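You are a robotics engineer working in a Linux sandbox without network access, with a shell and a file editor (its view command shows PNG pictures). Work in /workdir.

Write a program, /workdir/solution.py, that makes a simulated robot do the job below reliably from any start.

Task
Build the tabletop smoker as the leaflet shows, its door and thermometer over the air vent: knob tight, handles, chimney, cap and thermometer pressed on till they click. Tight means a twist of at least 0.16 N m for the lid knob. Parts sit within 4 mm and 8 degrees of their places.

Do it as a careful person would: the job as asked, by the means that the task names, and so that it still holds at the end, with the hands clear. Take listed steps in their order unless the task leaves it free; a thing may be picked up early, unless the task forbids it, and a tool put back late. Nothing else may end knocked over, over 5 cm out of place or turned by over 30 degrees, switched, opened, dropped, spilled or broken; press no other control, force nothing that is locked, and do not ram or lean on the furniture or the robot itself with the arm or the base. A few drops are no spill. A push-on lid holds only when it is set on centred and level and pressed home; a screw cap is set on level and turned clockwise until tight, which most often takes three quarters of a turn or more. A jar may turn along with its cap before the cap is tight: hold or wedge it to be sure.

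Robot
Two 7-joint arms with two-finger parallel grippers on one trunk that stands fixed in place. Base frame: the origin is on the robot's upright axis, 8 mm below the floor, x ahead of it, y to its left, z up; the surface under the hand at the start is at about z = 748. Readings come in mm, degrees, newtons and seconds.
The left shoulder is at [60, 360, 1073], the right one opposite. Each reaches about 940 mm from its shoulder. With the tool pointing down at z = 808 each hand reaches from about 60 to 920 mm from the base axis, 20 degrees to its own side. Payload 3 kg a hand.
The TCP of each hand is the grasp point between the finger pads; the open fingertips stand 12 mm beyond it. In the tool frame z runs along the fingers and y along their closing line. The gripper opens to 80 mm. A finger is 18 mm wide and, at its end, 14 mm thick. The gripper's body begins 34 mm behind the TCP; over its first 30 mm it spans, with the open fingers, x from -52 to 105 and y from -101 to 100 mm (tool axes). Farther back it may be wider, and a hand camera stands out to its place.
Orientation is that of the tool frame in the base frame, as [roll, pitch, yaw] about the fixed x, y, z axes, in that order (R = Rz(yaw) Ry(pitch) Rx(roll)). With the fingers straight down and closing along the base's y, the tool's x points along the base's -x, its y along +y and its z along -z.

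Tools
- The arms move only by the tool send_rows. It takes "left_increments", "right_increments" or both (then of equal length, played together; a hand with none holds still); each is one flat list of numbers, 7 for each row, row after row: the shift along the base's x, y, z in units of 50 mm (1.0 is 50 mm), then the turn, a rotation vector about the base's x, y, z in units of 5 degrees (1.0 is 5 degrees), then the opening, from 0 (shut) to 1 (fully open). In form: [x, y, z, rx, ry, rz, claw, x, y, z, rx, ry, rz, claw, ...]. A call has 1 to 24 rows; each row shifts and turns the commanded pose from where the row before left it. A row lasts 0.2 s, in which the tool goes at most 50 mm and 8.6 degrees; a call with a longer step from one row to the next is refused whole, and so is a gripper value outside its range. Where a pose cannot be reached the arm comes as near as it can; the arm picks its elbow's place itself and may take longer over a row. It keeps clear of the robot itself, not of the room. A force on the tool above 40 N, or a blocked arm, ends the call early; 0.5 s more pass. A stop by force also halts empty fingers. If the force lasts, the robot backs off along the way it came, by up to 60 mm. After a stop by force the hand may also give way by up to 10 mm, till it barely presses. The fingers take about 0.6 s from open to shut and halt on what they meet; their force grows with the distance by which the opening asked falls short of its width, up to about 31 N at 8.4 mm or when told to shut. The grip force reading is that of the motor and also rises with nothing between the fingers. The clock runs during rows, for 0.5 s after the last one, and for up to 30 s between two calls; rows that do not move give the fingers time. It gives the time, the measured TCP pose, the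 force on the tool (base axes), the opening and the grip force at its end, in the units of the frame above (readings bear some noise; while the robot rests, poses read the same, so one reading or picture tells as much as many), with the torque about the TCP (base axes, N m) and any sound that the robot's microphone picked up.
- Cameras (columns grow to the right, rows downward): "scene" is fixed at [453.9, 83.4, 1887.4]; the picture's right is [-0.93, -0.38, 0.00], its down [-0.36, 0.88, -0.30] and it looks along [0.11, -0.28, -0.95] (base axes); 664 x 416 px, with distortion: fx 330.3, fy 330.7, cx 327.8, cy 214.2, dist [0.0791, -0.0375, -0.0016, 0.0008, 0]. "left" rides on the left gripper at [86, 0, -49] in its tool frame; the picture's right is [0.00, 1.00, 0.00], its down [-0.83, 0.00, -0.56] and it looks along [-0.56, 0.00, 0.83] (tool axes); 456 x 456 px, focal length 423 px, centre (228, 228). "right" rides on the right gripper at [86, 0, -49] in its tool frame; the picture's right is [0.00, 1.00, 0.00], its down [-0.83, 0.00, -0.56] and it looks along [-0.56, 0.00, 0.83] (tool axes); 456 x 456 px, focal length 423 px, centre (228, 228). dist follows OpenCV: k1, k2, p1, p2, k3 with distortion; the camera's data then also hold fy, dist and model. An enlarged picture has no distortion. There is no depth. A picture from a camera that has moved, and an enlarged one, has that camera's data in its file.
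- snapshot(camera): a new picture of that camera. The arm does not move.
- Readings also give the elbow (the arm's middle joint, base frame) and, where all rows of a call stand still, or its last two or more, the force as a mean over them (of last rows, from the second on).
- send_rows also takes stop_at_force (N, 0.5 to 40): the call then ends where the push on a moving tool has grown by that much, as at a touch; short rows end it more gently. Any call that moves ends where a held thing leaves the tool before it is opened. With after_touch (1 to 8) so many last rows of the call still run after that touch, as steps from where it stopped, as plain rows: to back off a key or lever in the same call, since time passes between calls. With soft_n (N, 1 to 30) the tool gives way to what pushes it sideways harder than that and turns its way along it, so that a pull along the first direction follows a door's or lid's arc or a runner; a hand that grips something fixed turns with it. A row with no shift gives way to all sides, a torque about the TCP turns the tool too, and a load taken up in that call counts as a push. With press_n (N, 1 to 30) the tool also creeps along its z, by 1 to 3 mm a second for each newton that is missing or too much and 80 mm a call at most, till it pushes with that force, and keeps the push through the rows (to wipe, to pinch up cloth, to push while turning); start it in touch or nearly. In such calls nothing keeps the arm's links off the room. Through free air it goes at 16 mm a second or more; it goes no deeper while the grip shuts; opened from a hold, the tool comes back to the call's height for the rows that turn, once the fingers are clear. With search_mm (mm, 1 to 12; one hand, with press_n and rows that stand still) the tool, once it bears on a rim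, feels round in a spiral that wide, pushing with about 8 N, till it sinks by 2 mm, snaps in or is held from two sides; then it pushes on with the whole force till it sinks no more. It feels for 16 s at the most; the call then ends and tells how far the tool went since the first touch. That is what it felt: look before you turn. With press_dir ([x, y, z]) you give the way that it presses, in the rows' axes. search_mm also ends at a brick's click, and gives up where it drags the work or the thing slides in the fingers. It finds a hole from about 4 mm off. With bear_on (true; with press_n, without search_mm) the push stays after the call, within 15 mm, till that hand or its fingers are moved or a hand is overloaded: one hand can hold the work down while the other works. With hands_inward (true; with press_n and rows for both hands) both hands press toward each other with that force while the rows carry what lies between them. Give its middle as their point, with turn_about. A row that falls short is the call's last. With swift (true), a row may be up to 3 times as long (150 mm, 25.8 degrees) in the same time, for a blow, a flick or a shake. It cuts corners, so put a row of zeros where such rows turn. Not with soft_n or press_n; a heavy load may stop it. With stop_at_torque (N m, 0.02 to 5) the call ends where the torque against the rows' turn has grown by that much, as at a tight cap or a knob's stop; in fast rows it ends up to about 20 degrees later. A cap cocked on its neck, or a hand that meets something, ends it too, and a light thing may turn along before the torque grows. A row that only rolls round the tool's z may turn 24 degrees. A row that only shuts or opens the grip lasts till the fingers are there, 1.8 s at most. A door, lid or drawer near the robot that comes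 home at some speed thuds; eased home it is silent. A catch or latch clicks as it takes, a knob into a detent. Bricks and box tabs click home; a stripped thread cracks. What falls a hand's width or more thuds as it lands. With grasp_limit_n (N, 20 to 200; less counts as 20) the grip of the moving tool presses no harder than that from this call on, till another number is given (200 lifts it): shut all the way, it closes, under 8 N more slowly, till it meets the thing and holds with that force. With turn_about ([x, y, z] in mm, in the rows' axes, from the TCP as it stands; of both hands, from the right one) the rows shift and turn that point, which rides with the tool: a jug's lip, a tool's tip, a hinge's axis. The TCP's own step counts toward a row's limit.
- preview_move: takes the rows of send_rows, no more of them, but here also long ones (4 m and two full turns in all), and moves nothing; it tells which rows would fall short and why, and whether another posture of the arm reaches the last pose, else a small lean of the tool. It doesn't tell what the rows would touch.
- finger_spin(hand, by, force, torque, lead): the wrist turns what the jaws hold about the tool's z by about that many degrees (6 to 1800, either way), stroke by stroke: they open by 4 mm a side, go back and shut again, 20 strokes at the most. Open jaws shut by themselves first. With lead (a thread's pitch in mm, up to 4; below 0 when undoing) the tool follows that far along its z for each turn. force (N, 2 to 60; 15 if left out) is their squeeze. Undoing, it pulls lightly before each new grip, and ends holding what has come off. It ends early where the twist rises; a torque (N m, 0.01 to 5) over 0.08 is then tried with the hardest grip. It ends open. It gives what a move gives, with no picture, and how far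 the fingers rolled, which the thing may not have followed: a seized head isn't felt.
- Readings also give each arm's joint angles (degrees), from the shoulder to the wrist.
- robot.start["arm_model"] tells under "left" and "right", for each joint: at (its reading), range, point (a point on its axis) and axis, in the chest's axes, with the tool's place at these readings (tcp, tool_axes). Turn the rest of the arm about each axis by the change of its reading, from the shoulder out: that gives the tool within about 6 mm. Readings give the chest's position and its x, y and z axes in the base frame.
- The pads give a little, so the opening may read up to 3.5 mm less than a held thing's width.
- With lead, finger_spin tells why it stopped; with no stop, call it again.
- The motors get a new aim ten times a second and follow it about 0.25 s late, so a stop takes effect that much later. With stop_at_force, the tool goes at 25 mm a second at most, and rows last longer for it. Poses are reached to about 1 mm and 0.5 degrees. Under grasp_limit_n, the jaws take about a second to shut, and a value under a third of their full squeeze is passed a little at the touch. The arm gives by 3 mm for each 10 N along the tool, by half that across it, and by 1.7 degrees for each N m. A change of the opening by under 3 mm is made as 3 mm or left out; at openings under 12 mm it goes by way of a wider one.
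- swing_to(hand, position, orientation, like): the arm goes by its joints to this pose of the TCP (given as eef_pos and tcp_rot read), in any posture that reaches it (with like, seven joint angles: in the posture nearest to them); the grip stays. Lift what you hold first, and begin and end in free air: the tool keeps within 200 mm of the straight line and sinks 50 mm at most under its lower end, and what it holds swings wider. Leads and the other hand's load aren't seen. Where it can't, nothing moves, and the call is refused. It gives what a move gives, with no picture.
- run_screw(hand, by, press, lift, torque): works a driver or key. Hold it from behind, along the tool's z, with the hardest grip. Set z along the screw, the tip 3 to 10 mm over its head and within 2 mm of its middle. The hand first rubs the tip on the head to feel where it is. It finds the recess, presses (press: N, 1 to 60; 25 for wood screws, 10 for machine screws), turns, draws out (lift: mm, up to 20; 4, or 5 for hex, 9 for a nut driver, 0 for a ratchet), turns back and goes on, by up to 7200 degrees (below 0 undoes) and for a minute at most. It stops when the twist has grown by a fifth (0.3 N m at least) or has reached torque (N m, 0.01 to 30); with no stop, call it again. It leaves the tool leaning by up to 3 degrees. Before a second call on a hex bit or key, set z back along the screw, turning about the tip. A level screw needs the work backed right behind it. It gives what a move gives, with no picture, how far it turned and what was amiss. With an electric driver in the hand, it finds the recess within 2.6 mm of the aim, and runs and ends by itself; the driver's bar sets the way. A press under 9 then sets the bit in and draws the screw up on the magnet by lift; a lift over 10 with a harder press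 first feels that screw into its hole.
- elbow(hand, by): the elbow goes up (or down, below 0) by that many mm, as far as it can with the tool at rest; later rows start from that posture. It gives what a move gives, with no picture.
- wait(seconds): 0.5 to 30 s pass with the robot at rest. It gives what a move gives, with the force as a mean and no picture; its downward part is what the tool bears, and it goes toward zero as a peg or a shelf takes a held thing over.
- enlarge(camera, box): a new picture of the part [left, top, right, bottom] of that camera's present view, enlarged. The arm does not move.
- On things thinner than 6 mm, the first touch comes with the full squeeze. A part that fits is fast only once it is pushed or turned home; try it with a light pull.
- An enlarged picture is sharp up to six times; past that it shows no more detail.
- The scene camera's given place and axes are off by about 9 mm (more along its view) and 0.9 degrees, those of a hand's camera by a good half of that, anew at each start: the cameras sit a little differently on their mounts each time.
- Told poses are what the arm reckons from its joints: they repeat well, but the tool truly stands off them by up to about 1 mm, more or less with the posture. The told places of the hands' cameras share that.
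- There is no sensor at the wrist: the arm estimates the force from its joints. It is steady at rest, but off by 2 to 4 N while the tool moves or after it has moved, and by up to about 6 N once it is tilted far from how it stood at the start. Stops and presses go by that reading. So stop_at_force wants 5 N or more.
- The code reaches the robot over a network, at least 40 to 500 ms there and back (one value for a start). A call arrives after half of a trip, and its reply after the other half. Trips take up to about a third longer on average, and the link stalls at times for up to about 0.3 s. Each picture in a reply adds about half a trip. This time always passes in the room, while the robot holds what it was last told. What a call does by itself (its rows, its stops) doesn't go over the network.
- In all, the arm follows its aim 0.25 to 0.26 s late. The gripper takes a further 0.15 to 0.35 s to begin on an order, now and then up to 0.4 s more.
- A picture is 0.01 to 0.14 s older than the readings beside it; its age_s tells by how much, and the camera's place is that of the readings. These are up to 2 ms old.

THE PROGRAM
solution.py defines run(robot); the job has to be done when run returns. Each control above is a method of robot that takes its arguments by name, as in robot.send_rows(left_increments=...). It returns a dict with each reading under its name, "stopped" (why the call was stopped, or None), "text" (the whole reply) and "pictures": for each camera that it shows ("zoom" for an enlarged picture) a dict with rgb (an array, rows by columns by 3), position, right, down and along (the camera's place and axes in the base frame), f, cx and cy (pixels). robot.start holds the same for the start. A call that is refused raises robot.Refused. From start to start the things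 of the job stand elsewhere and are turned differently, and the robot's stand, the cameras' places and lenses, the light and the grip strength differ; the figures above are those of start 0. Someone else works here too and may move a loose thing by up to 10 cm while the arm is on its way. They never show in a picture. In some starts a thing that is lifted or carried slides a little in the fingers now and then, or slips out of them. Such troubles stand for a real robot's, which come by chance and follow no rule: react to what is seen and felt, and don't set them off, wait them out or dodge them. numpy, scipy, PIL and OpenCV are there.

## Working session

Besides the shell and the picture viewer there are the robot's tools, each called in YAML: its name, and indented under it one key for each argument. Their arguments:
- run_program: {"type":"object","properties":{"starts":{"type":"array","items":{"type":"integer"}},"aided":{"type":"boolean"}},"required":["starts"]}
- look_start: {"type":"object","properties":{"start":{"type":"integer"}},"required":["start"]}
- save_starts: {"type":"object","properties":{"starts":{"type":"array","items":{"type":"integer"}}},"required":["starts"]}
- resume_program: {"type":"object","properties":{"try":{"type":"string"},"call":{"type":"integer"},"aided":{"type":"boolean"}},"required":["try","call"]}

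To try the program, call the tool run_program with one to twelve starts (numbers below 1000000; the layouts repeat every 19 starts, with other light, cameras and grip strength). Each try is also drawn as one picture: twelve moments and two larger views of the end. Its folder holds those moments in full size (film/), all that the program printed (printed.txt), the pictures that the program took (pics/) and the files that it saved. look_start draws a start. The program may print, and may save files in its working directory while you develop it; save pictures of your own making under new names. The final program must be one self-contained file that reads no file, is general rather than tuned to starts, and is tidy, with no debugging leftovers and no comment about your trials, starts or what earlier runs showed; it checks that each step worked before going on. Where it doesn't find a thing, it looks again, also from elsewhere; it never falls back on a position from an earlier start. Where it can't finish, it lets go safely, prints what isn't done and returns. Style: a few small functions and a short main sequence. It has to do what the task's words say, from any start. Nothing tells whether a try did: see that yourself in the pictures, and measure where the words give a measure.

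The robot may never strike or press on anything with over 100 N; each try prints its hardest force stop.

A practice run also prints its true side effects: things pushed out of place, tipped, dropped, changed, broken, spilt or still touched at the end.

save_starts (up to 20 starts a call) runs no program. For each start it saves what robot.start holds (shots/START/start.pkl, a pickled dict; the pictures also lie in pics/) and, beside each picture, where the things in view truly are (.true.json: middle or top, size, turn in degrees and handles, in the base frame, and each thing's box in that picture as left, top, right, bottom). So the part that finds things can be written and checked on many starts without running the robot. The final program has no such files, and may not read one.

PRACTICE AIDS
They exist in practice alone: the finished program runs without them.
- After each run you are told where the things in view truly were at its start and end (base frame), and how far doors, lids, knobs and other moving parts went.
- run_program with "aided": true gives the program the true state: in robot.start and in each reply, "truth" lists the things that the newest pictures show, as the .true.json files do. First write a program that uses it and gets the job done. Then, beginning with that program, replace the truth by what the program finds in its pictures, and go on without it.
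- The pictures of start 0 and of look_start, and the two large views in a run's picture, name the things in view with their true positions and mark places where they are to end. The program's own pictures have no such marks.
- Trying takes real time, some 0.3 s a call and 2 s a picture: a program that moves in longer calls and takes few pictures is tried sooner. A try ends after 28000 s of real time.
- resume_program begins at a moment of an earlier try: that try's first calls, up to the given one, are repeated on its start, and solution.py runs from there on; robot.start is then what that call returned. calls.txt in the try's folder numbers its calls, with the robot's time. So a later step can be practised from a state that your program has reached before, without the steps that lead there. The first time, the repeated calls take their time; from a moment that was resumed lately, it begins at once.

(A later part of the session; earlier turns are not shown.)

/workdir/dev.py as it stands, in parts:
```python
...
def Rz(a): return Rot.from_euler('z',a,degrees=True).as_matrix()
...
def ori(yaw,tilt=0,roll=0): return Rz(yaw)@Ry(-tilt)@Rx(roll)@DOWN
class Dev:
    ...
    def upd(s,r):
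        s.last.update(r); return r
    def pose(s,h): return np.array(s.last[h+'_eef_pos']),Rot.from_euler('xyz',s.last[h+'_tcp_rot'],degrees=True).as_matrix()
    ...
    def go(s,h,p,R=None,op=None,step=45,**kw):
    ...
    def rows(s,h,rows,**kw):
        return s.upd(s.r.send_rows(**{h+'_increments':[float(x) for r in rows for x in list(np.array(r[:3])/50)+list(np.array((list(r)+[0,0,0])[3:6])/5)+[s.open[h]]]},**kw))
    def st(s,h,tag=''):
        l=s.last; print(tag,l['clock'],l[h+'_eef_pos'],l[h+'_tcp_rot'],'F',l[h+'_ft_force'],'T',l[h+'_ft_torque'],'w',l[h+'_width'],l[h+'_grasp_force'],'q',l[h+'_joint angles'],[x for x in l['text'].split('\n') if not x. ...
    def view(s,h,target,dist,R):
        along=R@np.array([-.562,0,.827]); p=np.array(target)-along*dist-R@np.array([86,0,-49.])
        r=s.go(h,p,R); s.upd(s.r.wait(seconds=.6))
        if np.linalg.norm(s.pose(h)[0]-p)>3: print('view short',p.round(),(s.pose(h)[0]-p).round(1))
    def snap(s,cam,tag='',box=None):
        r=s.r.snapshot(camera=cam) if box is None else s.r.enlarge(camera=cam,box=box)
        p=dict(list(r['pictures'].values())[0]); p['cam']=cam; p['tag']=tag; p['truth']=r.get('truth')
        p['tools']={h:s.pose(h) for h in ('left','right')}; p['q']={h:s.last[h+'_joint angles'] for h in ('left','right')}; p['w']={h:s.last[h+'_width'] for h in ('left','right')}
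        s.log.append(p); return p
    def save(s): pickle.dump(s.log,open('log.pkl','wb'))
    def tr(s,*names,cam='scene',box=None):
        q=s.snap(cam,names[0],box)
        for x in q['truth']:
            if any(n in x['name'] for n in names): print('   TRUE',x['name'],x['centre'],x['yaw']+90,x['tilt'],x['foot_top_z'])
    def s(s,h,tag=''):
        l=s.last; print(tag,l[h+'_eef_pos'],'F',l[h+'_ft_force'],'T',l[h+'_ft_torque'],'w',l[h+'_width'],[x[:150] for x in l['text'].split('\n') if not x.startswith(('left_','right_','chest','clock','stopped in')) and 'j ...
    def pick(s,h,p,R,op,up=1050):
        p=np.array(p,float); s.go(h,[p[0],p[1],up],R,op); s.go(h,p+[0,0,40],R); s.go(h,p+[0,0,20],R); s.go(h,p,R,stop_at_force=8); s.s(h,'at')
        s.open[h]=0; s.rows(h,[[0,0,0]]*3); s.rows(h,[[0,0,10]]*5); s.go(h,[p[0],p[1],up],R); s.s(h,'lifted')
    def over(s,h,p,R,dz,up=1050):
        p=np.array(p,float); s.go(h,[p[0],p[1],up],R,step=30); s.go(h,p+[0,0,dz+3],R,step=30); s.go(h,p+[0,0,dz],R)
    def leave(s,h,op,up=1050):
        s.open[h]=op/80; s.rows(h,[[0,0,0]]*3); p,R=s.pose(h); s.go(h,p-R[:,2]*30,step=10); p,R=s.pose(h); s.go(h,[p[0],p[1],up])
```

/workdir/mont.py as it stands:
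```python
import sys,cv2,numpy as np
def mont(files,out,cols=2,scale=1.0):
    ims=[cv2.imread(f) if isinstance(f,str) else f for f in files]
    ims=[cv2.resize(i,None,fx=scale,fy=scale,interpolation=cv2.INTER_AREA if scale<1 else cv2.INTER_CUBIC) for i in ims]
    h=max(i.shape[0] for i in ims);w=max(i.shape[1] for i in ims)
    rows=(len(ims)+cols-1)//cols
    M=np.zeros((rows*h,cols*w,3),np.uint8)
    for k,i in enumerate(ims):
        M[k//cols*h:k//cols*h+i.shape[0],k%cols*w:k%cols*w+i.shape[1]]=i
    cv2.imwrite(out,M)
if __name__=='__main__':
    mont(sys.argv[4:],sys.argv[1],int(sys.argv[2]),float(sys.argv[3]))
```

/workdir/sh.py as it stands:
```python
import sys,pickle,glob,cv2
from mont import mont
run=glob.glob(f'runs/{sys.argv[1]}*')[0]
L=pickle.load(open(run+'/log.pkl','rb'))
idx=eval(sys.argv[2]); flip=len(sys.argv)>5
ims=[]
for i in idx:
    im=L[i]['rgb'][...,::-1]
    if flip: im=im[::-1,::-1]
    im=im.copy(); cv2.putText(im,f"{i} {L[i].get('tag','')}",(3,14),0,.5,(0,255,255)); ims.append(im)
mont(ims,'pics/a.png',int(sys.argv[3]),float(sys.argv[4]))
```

View /workdir/pics/a.png

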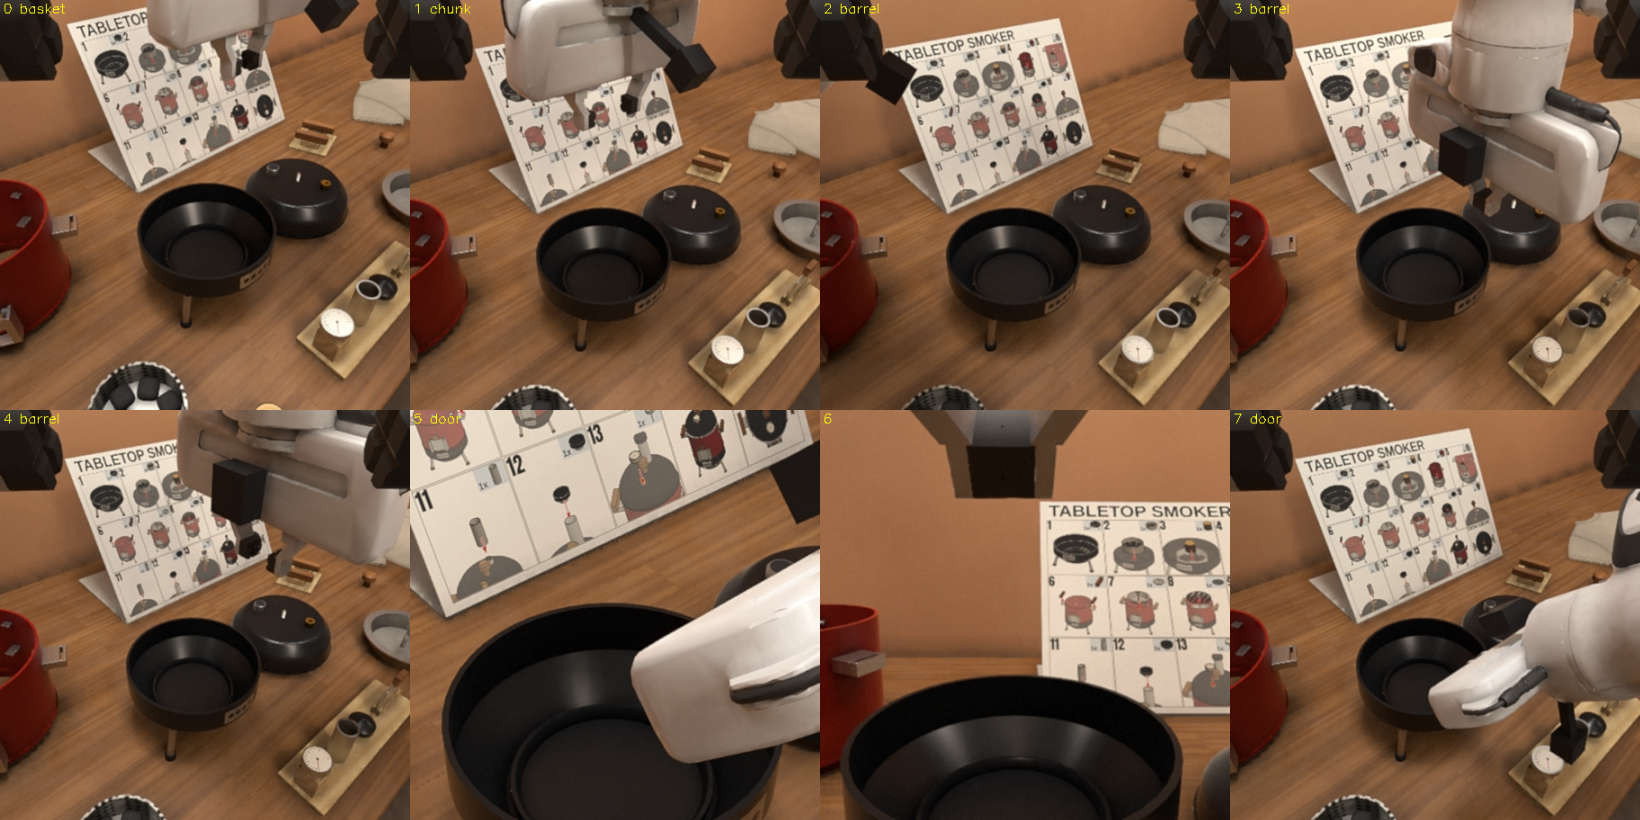

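```bash
cd /workdir; head -12 runs/007*/printed.txt | cut -c1-260
cat >> dev.py <<'E'
def posture(h,p,R):
    sg=1 if h=='left' else -1; S=np.array([60,360*sg,1073.]); z=R[:,2]; F=np.array(p)-207*z-S
    fore=F*[1,1,0]
    for _ in range(12):
        u=fore-(fore@z)*z; u/=np.linalg.norm(u); W=F-88*u; D=np.linalg.norm(W)
        el=np.arcsin(W[2]/D)+np.arccos(np.clip((326.6**2+D*D-392.8**2)/(2*326.6*D),-1,1)); az=np.arctan2(W[1],W[0])
        out=np.array([np.cos(az),np.sin(az),0]); E=326.6*(out*np.cos(el)+[0,0,np.sin(el)])
        e2=np.arctan2((W-E)[2],(W-E)@out)-np.radians(12.1); fore=out*np.cos(e2)+[0,0,np.sin(e2)]
        if fore@u<0: fore=-fore
    fore=out*np.cos(e2)+[0,0,np.sin(e2)]; side=np.cross([0,0,1],out); a6=np.cross(u,z)
    q2=90-np.degrees(el)-14.6; q4=90-q2-np.degrees(e2)
    ang=lambda a,b,n: np.degrees(np.arctan2(np.cross(a,b)@n,a@b))
    return np.array([-sg*np.degrees(az),q2,0,q4,-sg*ang(side,a6,fore),90+ang(fore,u,a6),(-sg*ang(u,-R[:,0],z)+225)%360-225]).round(1),round(D)
E
cat dev.py > solution.py; cat >> solution.py <<'E'
def run(robot):
    d=Dev(robot); t=time.time(); h='right'
    d.go('left',[350,450,1150])
    def sw(h,p,R):
        q,D=posture(h,p,R); c=d.last['clock']
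        try:
            d.upd(robot.swing_to(hand=h,position=[float(x) for x in p],orientation=Rot.from_matrix(R).as_euler('xyz',degrees=True).tolist(),like=q.tolist()))
            print(h,D,q.tolist(),'->',d.last[h+'_joint angles'],(d.pose(h)[0]-p).round(1),round(d.last['clock']-c,1))
        except robot.Refused as e: print(D,q.tolist(),'REFUSED',e)
    sw(h,[640,-120,1050],ori(0)); sw(h,[640,-120,1050],ori(200)); sw(h,[700,-300,1050],ori(180,-40)); sw(h,[500,-300,1050],ori(-90,30,10))
    for tl in (10,20,30,40): sw(h,[372,-399,1000],ori(-29,tl))
    for tl in (20,30,40,50): sw(h,[372,-399,900],ori(-29,tl))
    for tl in (30,45): sw(h,[372,-399,900],ori(151,-tl))
    for x in (330,290,250): sw(h,[x,-391,900],ori(0))
    sw(h,[400,-450,1100],ori(0))
    sw('left',[640,0,1100],ori(-100,20)); sw('left',[640,200,1100],ori(60,-20)); sw('left',[640,200,1300],ori(0,-34))
    print(time.time()-t)
E
```

```text
STOP stopped in row 1 (right hand): the force on the tool changed by as much as 
at [644.0, -126.8, 812.8] F [-1.0, 1.3, 3.3] T [-0.43, -0.23, -0.09] w 20.3 []
lifted [643.7, -126.9, 1050.2] F [0.0, 0.3, -0.2] T [-0.03, -0.11, 0.04] w 0.0 []
basket [623.6, -339.2, 822.0] F [-0.2, 0.3, 1.1] T [-0.08, -0.16, 0.1] w 0.0 []
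   TRUE fire bowl [650.0, -298.0, 798.0] -29.0 0 [748.0, 848.0]
   TRUE charcoal basket [643.0, -78.0, 769.0] -39.0 0 [748.0, 790.0]
at [519.6, -119.0, 1039.1] F [13.2, -3.2, -3.9] T [0.12, 1.47, -0.59] w 55.0 ['right hand out of reach, approached as far as the arm can: row 1 (row 1: the arm would meet the other arm; short by 42.0 mm and 0.0 degrees)', 'the right wrist leant on something, u
lifted [519.8, -112.9, 1051.8] F [3.6, -5.7, 3.6] T [0.8, 0.34, -0.01] w 0.0 ['the right wrist leant on something, up to 4 N', 'stops so far: 1, the hardest at 49 N']
chunk [646.6, -296.0, 820.1] F [0.3, -0.6, 0.8] T [-0.02, 0.04, 0.07] w 0.0 ['stops so far: 1, the hardest at 49 N']
at [795.3, -153.4, 1038.4] F [1.0, 0.3, 1.1] T [-0.07, 0.07, 0.09] w 24.0 ['right hand out of reach, approached as far as the arm can: row 1 (row 1: joint 1 at its end (1 is at the shoulder); short by 33.0 mm and 3.0 degrees)', 'stops so far: 1, the hardest at
lifted [795.4, -153.9, 1042.7] F [-0.3, 0.1, -1.2] T [-0.02, -0.06, 0.18] w 0.0 ['right hand out of reach, approached as far as the arm can: row 1 (row 1: joint 1 at its end (1 is at the shoulder); short by 26.0 mm and 5.0 degrees)', 'stops so far: 1, the hard
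   TRUE smoker barrel [901.0, -166.0, 814.0] -54.0 0 [748.0, 880.0]
```

run_program:
  starts: [0]

```text
start 0: the program ran to its end; ended at 67 s after 22 calls; force stops 0; side effects: none; picture: runs/008_start0/film.png
truly, at the start (base frame, mm): fire bowl middle [650.0, -298.0, 798.0], turned -119.0 degrees; charcoal basket middle [643.0, -78.0, 769.0], turned -129.0 degrees; hickory chunk middle [516.0, -114.0, 766.0], turned -111.0 degrees; smoker barrel middle [901.0, -166.0, 814.0], turned -144.0 degrees; fire door middle [372.0, -399.0, 792.0], turned -119.0 degrees; water pan middle [337.0, -559.0, 780.0], turned -125.0 degrees; cooking grate middle [705.0, 111.0, 761.0], turned -109.0 degrees; smoker lid middle [553.0, -492.0, 783.0], turned -100.0 degrees; side handle middle [552.0, -691.0, 771.0], turned -99.0 degrees; side handle middle [544.0, -741.0, 771.0], turned -99.0 degrees; chimney middle [437.0, -284.0, 788.0], turned -119.0 degrees; chimney cap middle [410.0, -334.0, 772.0], turned -119.0 degrees; lid thermometer middle [467.0, -231.0, 784.0], turned -119.0 degrees; parts stand middle [415.0, -323.0, 771.0], turned -119.0 degrees
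truly, at the end (base frame, mm): fire bowl middle [650.0, -298.0, 798.0], turned -119.0 degrees; charcoal basket middle [643.0, -78.0, 769.0], turned -129.0 degrees; hickory chunk middle [516.0, -114.0, 766.0], turned -111.0 degrees; smoker barrel middle [901.0, -166.0, 814.0], turned -144.0 degrees; fire door middle [372.0, -399.0, 792.0], turned -119.0 degrees; water pan middle [337.0, -559.0, 780.0], turned -125.0 degrees; cooking grate middle [705.0, 111.0, 761.0], turned -109.0 degrees; smoker lid middle [553.0, -492.0, 783.0], turned -100.0 degrees; side handle middle [552.0, -691.0, 771.0], turned -99.0 degrees; side handle middle [544.0, -741.0, 771.0], turned -99.0 degrees; chimney middle [437.0, -284.0, 788.0], turned -119.0 degrees; chimney cap middle [410.0, -334.0, 772.0], turned -119.0 degrees; lid thermometer middle [467.0, -231.0, 784.0], turned -119.0 degrees; hopper middle [785.0, 301.0, 785.0], turned -119.0 degrees; parts stand middle [415.0, -323.0, 771.0], turned -119.0 degrees; skin spout middle [905.0, 216.0, 798.0], turned 50.0 degrees
right 570 [22.5, 14.7, 0.0, 102.2, -0.0, 63.0, 22.5] -> [21.5, 14.8, 1.1, 102.2, -0.3, 63.0, 22.7] [ 0.6  0.3 -0.7] 2.5
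right 570 [22.5, 14.7, 0.0, 102.2, -0.0, 63.0, -177.5] -> [18.1, 14.7, 4.7, 102.3, -1.3, 62.8, -176.5] [0.4 0.  0.1] 5.6
right 493 [-2.4, 9.6, 0.0, 120.7, -67.7, 2.2, -113.8] -> [-23.5, 8.1, 25.5, 127.6, -37.1, 6.4, -144.3] [-0.3  0.2  0. ] 2.4
right 391 [18.3, -16.0, 0.0, 141.7, -37.3, 59.6, 126.5] -> [-16.0, -19.3, 32.6, 142.7, -26.3, 54.5, 118.4] [ 0.1 -0.1  0. ] 7.1
right 227 [-5.7, -44.1, 0.0, 171.4, -5.7, 43.7, 27.1] -> [-5.5, -44.1, 0.0, 171.4, -5.7, 43.8, 27.1] [-0.2  0.6 -0.3] 3.0
right 193 [-5.2, -49.4, 0.0, 177.4, -14.3, 34.4, 34.4] -> [25.4, -56.5, -36.8, 173.6, -54.4, 50.4, 61.0] [ 0.1 -0.1  0. ] 2.1
right 166 [-8.7, -52.9, 0.0, 182.1, -32.2, 24.2, 48.7] -> [24.7, -23.1, -6.6, 157.9, 131.6, -33.2, -94.2] [-0.1 -0.3  0.4] 5.9
right 166 [-17.0, -51.9, 0.0, 182.2, -69.1, 10.9, 78.3] -> [2.9, -27.0, 22.8, 167.0, 119.7, -24.8, -72.4] [-0.1 -0.1  0.1] 1.7
236 [-21.6, -17.8, 0.0, 169.7, -91.5, 2.3, 98.4] REFUSED it found no way there; nothing moved
right 195 [23.0, -8.8, 0.0, 177.0, 72.5, -24.4, -22.9] -> [-51.7, -22.3, 75.1, 165.6, 126.9, -3.5, -72.8] [ 0.5 -0.2 -0.1] 2.6
161 [21.9, -0.4, 0.0, 183.0, 48.5, -41.7, 3.1] REFUSED it found no way there; nothing moved
162 [21.3, 14.2, 0.0, 182.9, 41.9, -62.0, 14.9] REFUSED it found no way there; nothing moved
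right 195 [23.0, -8.8, 0.0, 177.0, 72.5, -24.4, -202.9] -> [-3.0, -21.2, -17.2, 173.0, -104.8, 10.7, -69.4] [-0.2  0.2 -0.1] 6.8
right 159 [21.5, 6.6, 0.0, 183.4, 44.0, -51.8, -170.2] -> [-8.1, -22.7, -0.8, 173.8, -134.4, 20.3, -29.2] [-0.1 -0.8 -0.1] 1.8
right 187 [-6.5, -31.1, 0.0, 178.5, 0.0, 32.6, -6.5] -> [-53.1, -51.3, 64.3, 173.7, 60.1, 54.4, -46.3] [-0.3 -0.1  0.2] 5.4
right 148 [-7.7, -43.3, 0.0, 185.4, 0.0, 37.9, -7.7] -> [64.0, -14.3, -63.2, 156.0, 156.4, -32.9, -158.3] [-0.1  0.  -0.1] 4.7
110 [-9.3, -62.3, 0.0, 192.6, 0.0, 49.7, -9.3] REFUSED it found no way there; nothing moved
right 353 [-14.8, -36.7, 0.0, 148.9, 0.0, 67.9, -14.8] -> [-14.6, -36.7, -0.1, 148.9, -0.2, 68.0, -14.7] [-0.5 -0.1 -0.1] 4.9
left 612 [27.3, 19.6, 0.0, 90.4, 21.0, 65.4, -80.8] -> [26.8, 19.7, 0.7, 90.2, 20.4, 65.4, -80.6] [ 0.2 -0.9 -0.5] 3.0
left 585 [9.7, 12.3, 0.0, 98.1, 19.2, 77.5, 64.2] -> [10.1, 12.1, -0.5, 98.3, 19.4, 77.4, 63.9] [0.  0.5 0.2] 4.3
780 [11.8, 40.6, 0.0, 26.7, 11.6, 145.6, 19.5] REFUSED it found no way there; nothing moved
52.829428911209106
```

```bash
cd /workdir
cat dev.py > solution.py; cat >> solution.py <<'E'
def run(robot):
    d=Dev(robot); t=time.time(); h='right'; Z=748.4; Y=-29
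    B=lambda x,y,z: np.array([647,-296.7,Z])+Rz(Y)@[x,y,z]
    d.view('left',B(0,0,160),720,ori(-75,25)); bx=[138,138,318,318]
    d.pick(h,[643.3,-78.6-48.5,Z+40],ori(0),20,960)
    p=B(0,-48.5,79); d.over(h,p,ori(Y),20,960); d.go(h,p-[0,0,5],ori(Y),stop_at_force=6); d.s(h,'basket'); d.leave(h,16,960); d.tr('basket','bowl',cam='left',box=bx)
    d.pick(h,[516.3,-114,Z+36],ori(0),55,960)
    p=B(0,0,77); d.over(h,p,ori(Y),30,960); d.go(h,p-[0,0,5],ori(Y),stop_at_force=6); d.s(h,'chunk'); d.leave(h,48,960); d.tr('chunk',cam='left',box=bx)
    d.pick(h,np.array([904.3,-171.4,Z])+Rz(-54)@[-88.5,0,125],ori(-54+90),24,1020)
    p=B(-88.5,0,213); d.over(h,p,ori(Y+90),25,1020); d.tr('barrel',cam='left',box=bx); d.go(h,p-[0,0,5],ori(Y+90),stop_at_force=10); d.s(h,'barrel'); d.leave(h,24,1020); d.tr('barrel','bowl',cam='left',box=bx)
    d.pick(h,np.array([372,-399,Z+78])+Rz(Y)@[-6,0,0],ori(-29,15),50,980); d.st(h)
    d.go(h,B(-160,0,260),ori(Y,15))
    p=B(-98-6,0,88+25+68); d.over(h,p,ori(Y,15),55,1010); d.tr('door',cam='left',box=bx); d.snap(h); d.go(h,p-[0,0,3],ori(Y,15),stop_at_force=6); d.s(h,'door'); d.tr('door','bowl',cam='left',box=bx); d.snap(h)
    d.save(); print(time.time()-t)
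E
```

```text
(no output)
```

run_program:
  starts: [0]
  aided: true

```text
start 0: the program ran to its end; ended at 91 s after 64 calls; force stops 1, the hardest at 42 N; side effects: none; picture: runs/009_start0/film.png
truly, at the start (base frame, mm): fire bowl middle [650.0, -298.0, 798.0], turned -119.0 degrees; charcoal basket middle [643.0, -78.0, 769.0], turned -129.0 degrees; hickory chunk middle [516.0, -114.0, 766.0], turned -111.0 degrees; smoker barrel middle [901.0, -166.0, 814.0], turned -144.0 degrees; fire door middle [372.0, -399.0, 792.0], turned -119.0 degrees; water pan middle [337.0, -559.0, 780.0], turned -125.0 degrees; cooking grate middle [705.0, 111.0, 761.0], turned -109.0 degrees; smoker lid middle [553.0, -492.0, 783.0], turned -100.0 degrees; side handle middle [552.0, -691.0, 771.0], turned -99.0 degrees; side handle middle [544.0, -741.0, 771.0], turned -99.0 degrees; chimney middle [437.0, -284.0, 788.0], turned -119.0 degrees; chimney cap middle [410.0, -334.0, 772.0], turned -119.0 degrees; lid thermometer middle [467.0, -231.0, 784.0], turned -119.0 degrees; parts stand middle [415.0, -323.0, 771.0], turned -119.0 degrees
truly, at the end (base frame, mm): fire bowl middle [650.0, -298.0, 798.0], turned -119.0 degrees; charcoal basket middle [643.0, -78.0, 769.0], turned -129.0 degrees; hickory chunk middle [647.0, -296.0, 806.0], turned -140.0 degrees; smoker barrel middle [901.0, -166.0, 814.0], turned -144.0 degrees; water pan middle [337.0, -559.0, 780.0], turned -125.0 degrees; cooking grate middle [705.0, 111.0, 761.0], turned -109.0 degrees; smoker lid middle [553.0, -492.0, 783.0], turned -100.0 degrees; side handle middle [552.0, -691.0, 771.0], turned -99.0 degrees; side handle middle [544.0, -741.0, 771.0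], turned -99.0 degrees; lid knob middle [402.0, -750.0, 765.0], turned 135.0 degrees; lid thermometer middle [467.0, -231.0, 784.0], turned -119.0 degrees; parts stand middle [415.0, -323.0, 771.0], turned -119.0 degrees
o far: 1, the hardest at 42 N']
basket [623.2, -339.4, 822.4] F [0.7, -0.3, 1.7] T [0.08, -0.02, 0.21] w 0.0 ['stops so far: 1, the hardest at 42 N']
   TRUE fire bowl [650.0, -298.0, 798.0] -29.0 0 [748.0, 848.0]
   TRUE charcoal basket [643.0, -78.0, 769.0] -39.0 0 [748.0, 790.0]
at [516.6, -113.8, 784.0] F [0.1, -0.3, 1.3] T [-0.04, -0.13, -0.05] w 55.0 ['stops so far: 1, the hardest at 42 N']
lifted [516.5, -114.3, 960.8] F [1.1, -0.3, -2.0] T [-0.11, -0.02, -0.05] w 36.0 ['stops so far: 1, the hardest at 42 N']
STOP stopped in row 1 (right hand): the force on the tool changed by as much as 
chunk [647.3, -295.8, 823.9] F [0.8, -0.9, 0.7] T [0.06, -0.19, 0.04] w 36.0 ['stops so far: 1, the hardest at 42 N']
   TRUE hickory chunk [647.0, -296.0, 806.0] -50.0 0 [788.0, 824.0]
at [824.8, -122.5, 969.9] F [0.4, 0.2, 1.4] T [-0.07, 0.03, 0.24] w 24.0 ['right hand out of reach, approached as far as the arm can: row 1 (row 1: the arm is stretched; short by 21.0 mm and 1.0 degrees)', 'stops so far: 1, the hardest at 42 N']
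lifted [823.2, -122.8, 980.8] F [0.5, 0.3, -0.3] T [-0.08, 0.01, 0.16] w 0.0 ['right hand out of reach, approached as far as the arm can: row 1 (row 1: the arm is stretched; short by 27.0 mm and 3.0 degrees)', 'stops so far: 1, the hardest at 42 N']
   TRUE smoker barrel [901.0, -166.0, 814.0] -54.0 0 [748.0, 880.0]
barrel [569.7, -253.3, 957.1] F [0.1, -0.2, 1.6] T [0.02, -0.09, 0.21] w 0.0 ['stops so far: 1, the hardest at 42 N']
   TRUE fire bowl [650.0, -298.0, 798.0] -29.0 0 [748.0, 848.0]
   TRUE smoker barrel [901.0, -166.0, 814.0] -54.0 0 [748.0, 880.0]
at [366.6, -396.8, 948.7] F [1.3, -0.6, 1.9] T [0.08, 0.01, 0.08] w 49.9 ["right hand out of reach, approached as far as the arm can: row 1 (row 1: the arm would meet the robot's body; short by 40.0 mm and 0.0 degrees)", 'stops so far: 1, the hardest at 42 N']
lifted [366.7, -396.3, 979.9] F [0.2, 0.1, 1.1] T [-0.08, -0.13, 0.05] w 0.0 ['stops so far: 1, the hardest at 42 N']
 80.6 [366.7, -396.3, 979.9] [179.8, 14.7, 150.9] F [0.2, 0.1, 1.1] T [-0.08, -0.13, 0.05] w 0.0 23.8 q [34.5, -58.9, -47.5, 172.2, -59.1, 56.9, 64.4] ['stops so far: 1, the hardest at 42 N']
   TRUE fire door [372.0, -399.0, 792.0] -29.0 3 [758.0, 826.0]
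door [556.5, -246.7, 926.4] F [0.4, -1.9, 1.1] T [-0.02, -0.03, 0.12] w 0.0 ['stops so far: 1, the hardest at 42 N']
   TRUE fire bowl [650.0, -298.0, 798.0] -29.0 0 [748.0, 848.0]
   TRUE fire door [372.0, -399.0, 792.0] -29.0 3 [758.0, 826.0]
81.1084372997284
```

```bash
cd /workdir; python3 sh.py 009 "range(8)" 4 .9 f; tail -1 runs/009*/calls.txt
```

```text
64 91.0 s snapshot
```

View /workdir/pics/a.png

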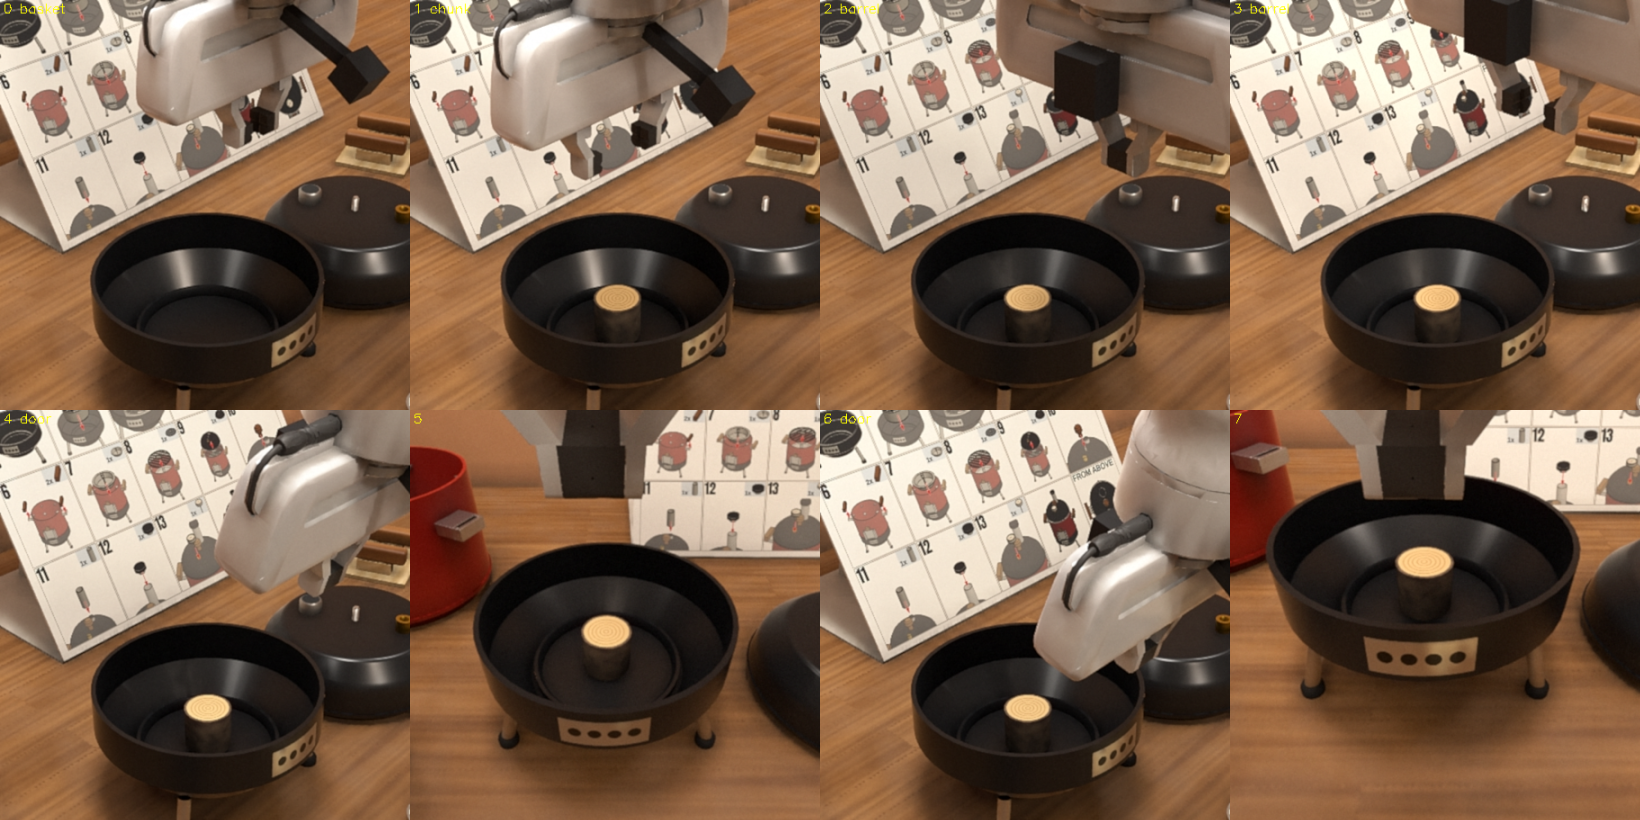

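```bash
cd /workdir; head -5 runs/009*/printed.txt | cut -c1-330; head -8 runs/009*/calls.txt; ls runs/009*/film; python3 mont.py pics/a.png 2 .8 runs/009*/film/0[01]_*.png
```

```text
STOP stopped in row 1 (right hand): the force on the tool passed its limit at 42
STOP stopped in row 1 (right hand): the force on the tool changed by as much as 
at [643.6, -128.1, 814.0] F [0.8, -0.3, -0.2] T [0.11, 0.07, 0.22] w 20.3 ['stops so far: 1, the hardest at 42 N']
lifted [643.4, -127.1, 960.3] F [1.6, 0.4, 0.4] T [-0.16, 0.06, 0.09] w 0.0 ['stops so far: 1, the hardest at 42 N']
basket [623.2, -339.4, 822.4] F [0.7, -0.3, 1.7] T [0.08, -0.02, 0.21] w 0.0 ['stops so far: 1, the hardest at 42 N']
1 3.3 s send_rows
2 4.6 s wait
3 6.9 s send_rows
4 8.3 s send_rows
5 9.4 s send_rows
6 10.6 s send_rows
7 12.3 s send_rows
8 13.9 s send_rows
00_0s.png
01_12s.png
02_18s.png
03_30s.png
04_36s.png
05_47s.png
06_53s.png
07_64s.png
08_69s.png
09_80s.png
10_85s.png
11_91s.png
```

View /workdir/pics/a.png

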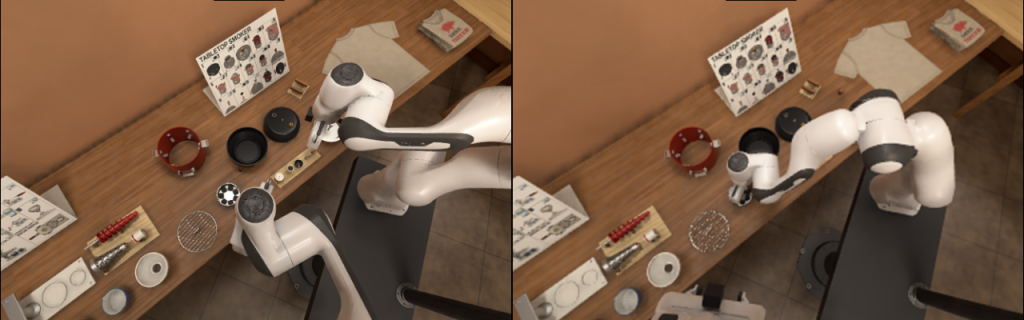

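```bash
cd /workdir
cat dev.py > solution.py; cat >> solution.py <<'E'
def run(robot):
    d=Dev(robot); t=time.time(); h='right'; Z=748.4; Y=-29
    B=lambda x,y,z: np.array([647,-296.7,Z])+Rz(Y)@[x,y,z]
    d.view('left',B(0,0,160),720,ori(-75,25)); bx=[138,138,318,318]
    d.pick(h,[643.3-48.5,-78.6,Z+40],ori(-90),20,960)
    p=B(0,0,79)+[-48.5,0,0]; d.over(h,p,ori(-90),20,960); d.go(h,p-[0,0,5],ori(-90),stop_at_force=6); d.s(h,'basket'); d.leave(h,16,960); d.tr('basket','bowl',cam='left',box=bx)
    d.pick(h,[516.3,-114,Z+36],ori(0),55,960)
    p=B(0,0,77); d.over(h,p,ori(Y),30,960); d.go(h,p-[0,0,5],ori(Y),stop_at_force=6); d.s(h,'chunk'); d.leave(h,48,960); d.tr('chunk',cam='left',box=bx)
    d.pick(h,np.array([904.3,-171.4,Z])+Rz(6)@[-88.5,0,125],ori(96),24,1000)
    p=B(0,0,213)+Rz(31)@[-88.5,0,0]; d.over(h,p,ori(121),25,1000); d.tr('barrel',cam='left',box=bx); d.go(h,p-[0,0,5],ori(121),stop_at_force=10); d.s(h,'barrel'); d.leave(h,24,1020); d.tr('barrel','bowl',cam='left',box=bx)
    d.pick(h,np.array([372,-399,Z+79])+Rz(Y)@[-5,0,0],ori(-29,3),50,1020); d.st(h)
    d.go(h,B(-160,0,260),ori(Y,3))
    p=B(-98-5,0,88+25+69); d.over(h,p,ori(Y,3),55,1010); d.tr('door',cam='left',box=bx); d.snap(h); d.go(h,p-[0,0,3],ori(Y,3),stop_at_force=6); d.s(h,'door'); d.snap(h); d.leave(h,40); d.tr('door','bowl',cam='left',box=bx); 
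    d.pick(h,[552,-691,Z+38],ori(-9),36,1020)
    p=B(0,113,88+105.5+18); d.over(h,p,ori(Y),22,1020); d.tr('side',cam='left',box=bx); d.snap(h)
    d.go(h,p-[0,0,3],ori(Y),stop_at_force=6); d.s(h,'handle'); d.tr('side','barrel','bowl',cam='left',box=bx)
    for f in (8,12,18,25):
        d.rows(h,[[0,0,0]]*6,press_n=f); d.s(h,f); d.tr('side','barrel','bowl',cam='left',box=bx)
        if 'click' in d.last['text']: break
    d.save(); print(time.time()-t)
E
```

```text
(no output)
```

run_program:
  starts: [0]
  aided: true

```text
start 0: the program ran to its end; ended at 133 s after 89 calls; force stops 0; side effects: smoker grip0 is still touched; smoker barrel is still touched; picture: runs/010_start0/film.png
truly, at the start (base frame, mm): fire bowl middle [650.0, -298.0, 798.0], turned -119.0 degrees; charcoal basket middle [643.0, -78.0, 769.0], turned -129.0 degrees; hickory chunk middle [516.0, -114.0, 766.0], turned -111.0 degrees; smoker barrel middle [901.0, -166.0, 814.0], turned -144.0 degrees; fire door middle [372.0, -399.0, 792.0], turned -119.0 degrees; water pan middle [337.0, -559.0, 780.0], turned -125.0 degrees; cooking grate middle [705.0, 111.0, 761.0], turned -109.0 degrees; smoker lid middle [553.0, -492.0, 783.0], turned -100.0 degrees; side handle middle [552.0, -691.0, 771.0], turned -99.0 degrees; side handle middle [544.0, -741.0, 771.0], turned -99.0 degrees; chimney middle [437.0, -284.0, 788.0], turned -119.0 degrees; chimney cap middle [410.0, -334.0, 772.0], turned -119.0 degrees; lid thermometer middle [467.0, -231.0, 784.0], turned -119.0 degrees; parts stand middle [415.0, -323.0, 771.0], turned -119.0 degrees
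truly, at the end (base frame, mm): fire bowl middle [650.0, -297.0, 798.0], turned -119.0 degrees; charcoal basket middle [646.0, -296.0, 809.0], turned -130.0 degrees; hickory chunk middle [648.0, -297.0, 809.0], turned -140.0 degrees; smoker barrel middle [642.0, -293.0, 902.0], turned -120.0 degrees; fire door middle [563.0, -249.0, 894.0], turned -120.0 degrees; water pan middle [337.0, -559.0, 780.0], turned -125.0 degrees; cooking grate middle [705.0, 111.0, 761.0], turned -109.0 degrees; smoker lid middle [553.0, -492.0, 783.0], turned -100.0 degrees; side handle middle [703.0, -197.0, 948.0], turned -119.0 degrees; side handle middle [544.0, -740.0, 771.0], turned -99.0 degrees; chimney middle [437.0, -284.0, 788.0], turned -119.0 degrees; chimney cap middle [410.0, -334.0, 772.0], turned -119.0 degrees; lid thermometer middle [467.0, -231.0, 784.0], turned -119.0 degrees; parts stand middle [415.0, -323.0, 771.0], turned -119.0 degrees
0.9 q [-23.1, -45.2, 17.9, 165.7, 14.3, 55.9, 11.5] []
   TRUE fire door [561.0, -249.0, 950.0] -29.0 3 [915.0, 984.0]
STOP stopped in row 2 (right hand): the force on the tool changed by as much as 
door [557.4, -246.7, 933.5] F [0.2, 0.4, 0.2] T [0.04, -0.25, 0.16] w 23.2 []
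   TRUE fire bowl [650.0, -298.0, 798.0] -29.0 0 [748.0, 848.0]
   TRUE fire door [562.0, -249.0, 894.0] -29.0 0 [860.0, 928.0]
at [551.3, -690.4, 785.6] F [1.5, -0.4, 0.9] T [-0.11, -0.06, 0.06] w 36.2 []
lifted [551.0, -691.2, 1019.3] F [0.6, -0.6, -0.9] T [0.07, -0.11, 0.08] w 15.4 []
   TRUE side handle [702.0, -198.0, 967.0] -29.0 0 [952.0, 983.0]
   TRUE side handle [544.0, -740.0, 771.0] -9.0 0 [755.0, 786.0]
STOP stopped in row 1 (right hand): the force on the tool changed by as much as 
handle [701.6, -197.2, 962.7] F [0.1, 0.1, 1.9] T [-0.14, -0.2, 0.14] w 15.4 []
   TRUE fire bowl [650.0, -298.0, 798.0] -29.0 0 [748.0, 848.0]
   TRUE smoker barrel [642.0, -293.0, 902.0] -29.0 0 [836.0, 968.0]
   TRUE side handle [702.0, -197.0, 948.0] -29.0 0 [933.0, 964.0]
   TRUE side handle [544.0, -740.0, 771.0] -9.0 0 [755.0, 786.0]
8 [701.9, -197.6, 962.7] F [2.0, 0.2, 8.0] T [-0.21, -0.03, 0.2] w 15.4 []
   TRUE fire bowl [650.0, -298.0, 798.0] -29.0 0 [748.0, 848.0]
   TRUE smoker barrel [642.0, -293.0, 902.0] -30.0 0 [836.0, 968.0]
   TRUE side handle [702.0, -198.0, 948.0] -29.0 0 [933.0, 964.0]
   TRUE side handle [544.0, -740.0, 771.0] -9.0 0 [755.0, 786.0]
12 [701.9, -197.5, 962.6] F [1.0, 0.0, 12.0] T [-0.29, 0.0, 0.16] w 15.4 []
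   TRUE fire bowl [650.0, -298.0, 798.0] -29.0 0 [748.0, 848.0]
   TRUE smoker barrel [642.0, -293.0, 902.0] -30.0 0 [836.0, 968.0]
   TRUE side handle [702.0, -198.0, 948.0] -29.0 0 [932.0, 964.0]
   TRUE side handle [544.0, -740.0, 771.0] -9.0 0 [755.0, 786.0]
18 [702.0, -197.3, 962.5] F [0.1, -0.4, 17.4] T [-0.37, 0.09, 0.11] w 15.4 []
   TRUE fire bowl [650.0, -298.0, 798.0] -29.0 0 [748.0, 848.0]
   TRUE smoker barrel [642.0, -293.0, 902.0] -30.0 0 [836.0, 968.0]
   TRUE side handle [703.0, -198.0, 948.0] -29.0 1 [932.0, 964.0]
   TRUE side handle [544.0, -740.0, 771.0] -9.0 0 [755.0, 786.0]
25 [702.4, -196.7, 962.3] F [-2.2, 0.6, 24.8] T [-0.52, 0.25, 0.08] w 15.4 []
   TRUE fire bowl [650.0, -297.0, 798.0] -29.0 0 [747.0, 849.0]
   TRUE smoker barrel [642.0, -293.0, 902.0] -30.0 0 [836.0, 969.0]
   TRUE side handle [703.0, -197.0, 948.0] -29.0 1 [932.0, 964.0]
   TRUE side handle [544.0, -740.0, 771.0] -9.0 0 [755.0, 786.0]
186.60082077980042
```

```bash
cd /workdir; head -22 runs/010*/printed.txt | cut -c1-200; python3 sh.py 010 "[2,4,5,6,7,9,10,-1]" 4 .9 f; tail -14 runs/010*/calls.txt | tr '\n' ';'
```

```text
at [594.1, -78.6, 787.9] F [0.2, -0.3, 0.4] T [0.04, -0.11, 0.18] w 20.3 []
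lifted [594.7, -78.3, 960.3] F [0.8, 0.4, -2.6] T [-0.04, 0.04, 0.08] w 3.0 []
STOP stopped in row 1 (right hand): the force on the tool changed by as much as 
basket [598.1, -295.7, 827.9] F [0.7, -0.6, -1.0] T [-0.03, 0.12, 0.26] w 3.0 []
   TRUE fire bowl [650.0, -298.0, 798.0] -29.0 0 [748.0, 848.0]
   TRUE charcoal basket [646.0, -296.0, 809.0] -40.0 0 [788.0, 830.0]
at [515.9, -114.2, 783.5] F [0.5, 0.3, 1.0] T [-0.06, -0.04, 0.18] w 55.0 []
lifted [516.0, -114.2, 959.1] F [0.3, 0.3, -0.8] T [-0.13, -0.19, -0.03] w 36.0 []
STOP stopped in row 1 (right hand): the force on the tool changed by as much as 
chunk [647.3, -296.8, 826.4] F [0.3, 0.1, 1.1] T [-0.11, -0.01, 0.13] w 36.0 []
   TRUE hickory chunk [648.0, -297.0, 809.0] -50.0 0 [791.0, 827.0]
at [816.5, -181.6, 873.2] F [0.2, 0.7, 1.6] T [-0.11, -0.07, 0.18] w 24.0 []
lifted [815.9, -180.9, 999.6] F [0.8, -0.2, -4.5] T [0.04, 0.42, 0.17] w 3.0 []
   TRUE smoker barrel [641.0, -293.0, 926.0] -29.0 1 [858.0, 994.0]
STOP stopped in row 1 (right hand): the force on the tool changed by as much as 
barrel [571.0, -341.9, 961.3] F [0.3, -0.3, -1.5] T [-0.21, 0.2, 0.21] w 3.0 []
   TRUE fire bowl [650.0, -298.0, 798.0] -29.0 0 [748.0, 848.0]
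   TRUE smoker barrel [641.0, -292.0, 902.0] -29.0 0 [836.0, 968.0]
at [368.3, -396.2, 827.6] F [1.2, -0.4, 1.1] T [0.01, 0.15, 0.06] w 49.9 []
lifted [367.3, -396.3, 1020.0] F [0.6, 0.6, -1.1] T [-0.19, -0.01, 0.1] w 23.2 []
 89.8 [367.3, -396.3, 1020.0] [179.8, 3.1, 150.8] F [0.6, 0.6, -1.1] T [-0.19, -0.01, 0.1] w 23.2 30.9 q [-23.1, -45.2, 17.9, 165.7, 14.3, 55.9, 11.5] []
   TRUE fire door [561.0, -249.0, 950.0] -29.0 3 [915.0, 984.0]
76 120.5 s send_rows;77 121.4 s send_rows;78 121.6 s enlarge;79 121.9 s snapshot;80 123.8 s send_rows;81 124.0 s enlarge;82 126.0 s send_rows;83 126.1 s enlarge;84 128.1 s send_rows;85 128.3 s enlarge;86 130.3 s send_rows;87 130.5 s enlarge;88 132.4 s send_rows;89 132.6 s enlarge;
```

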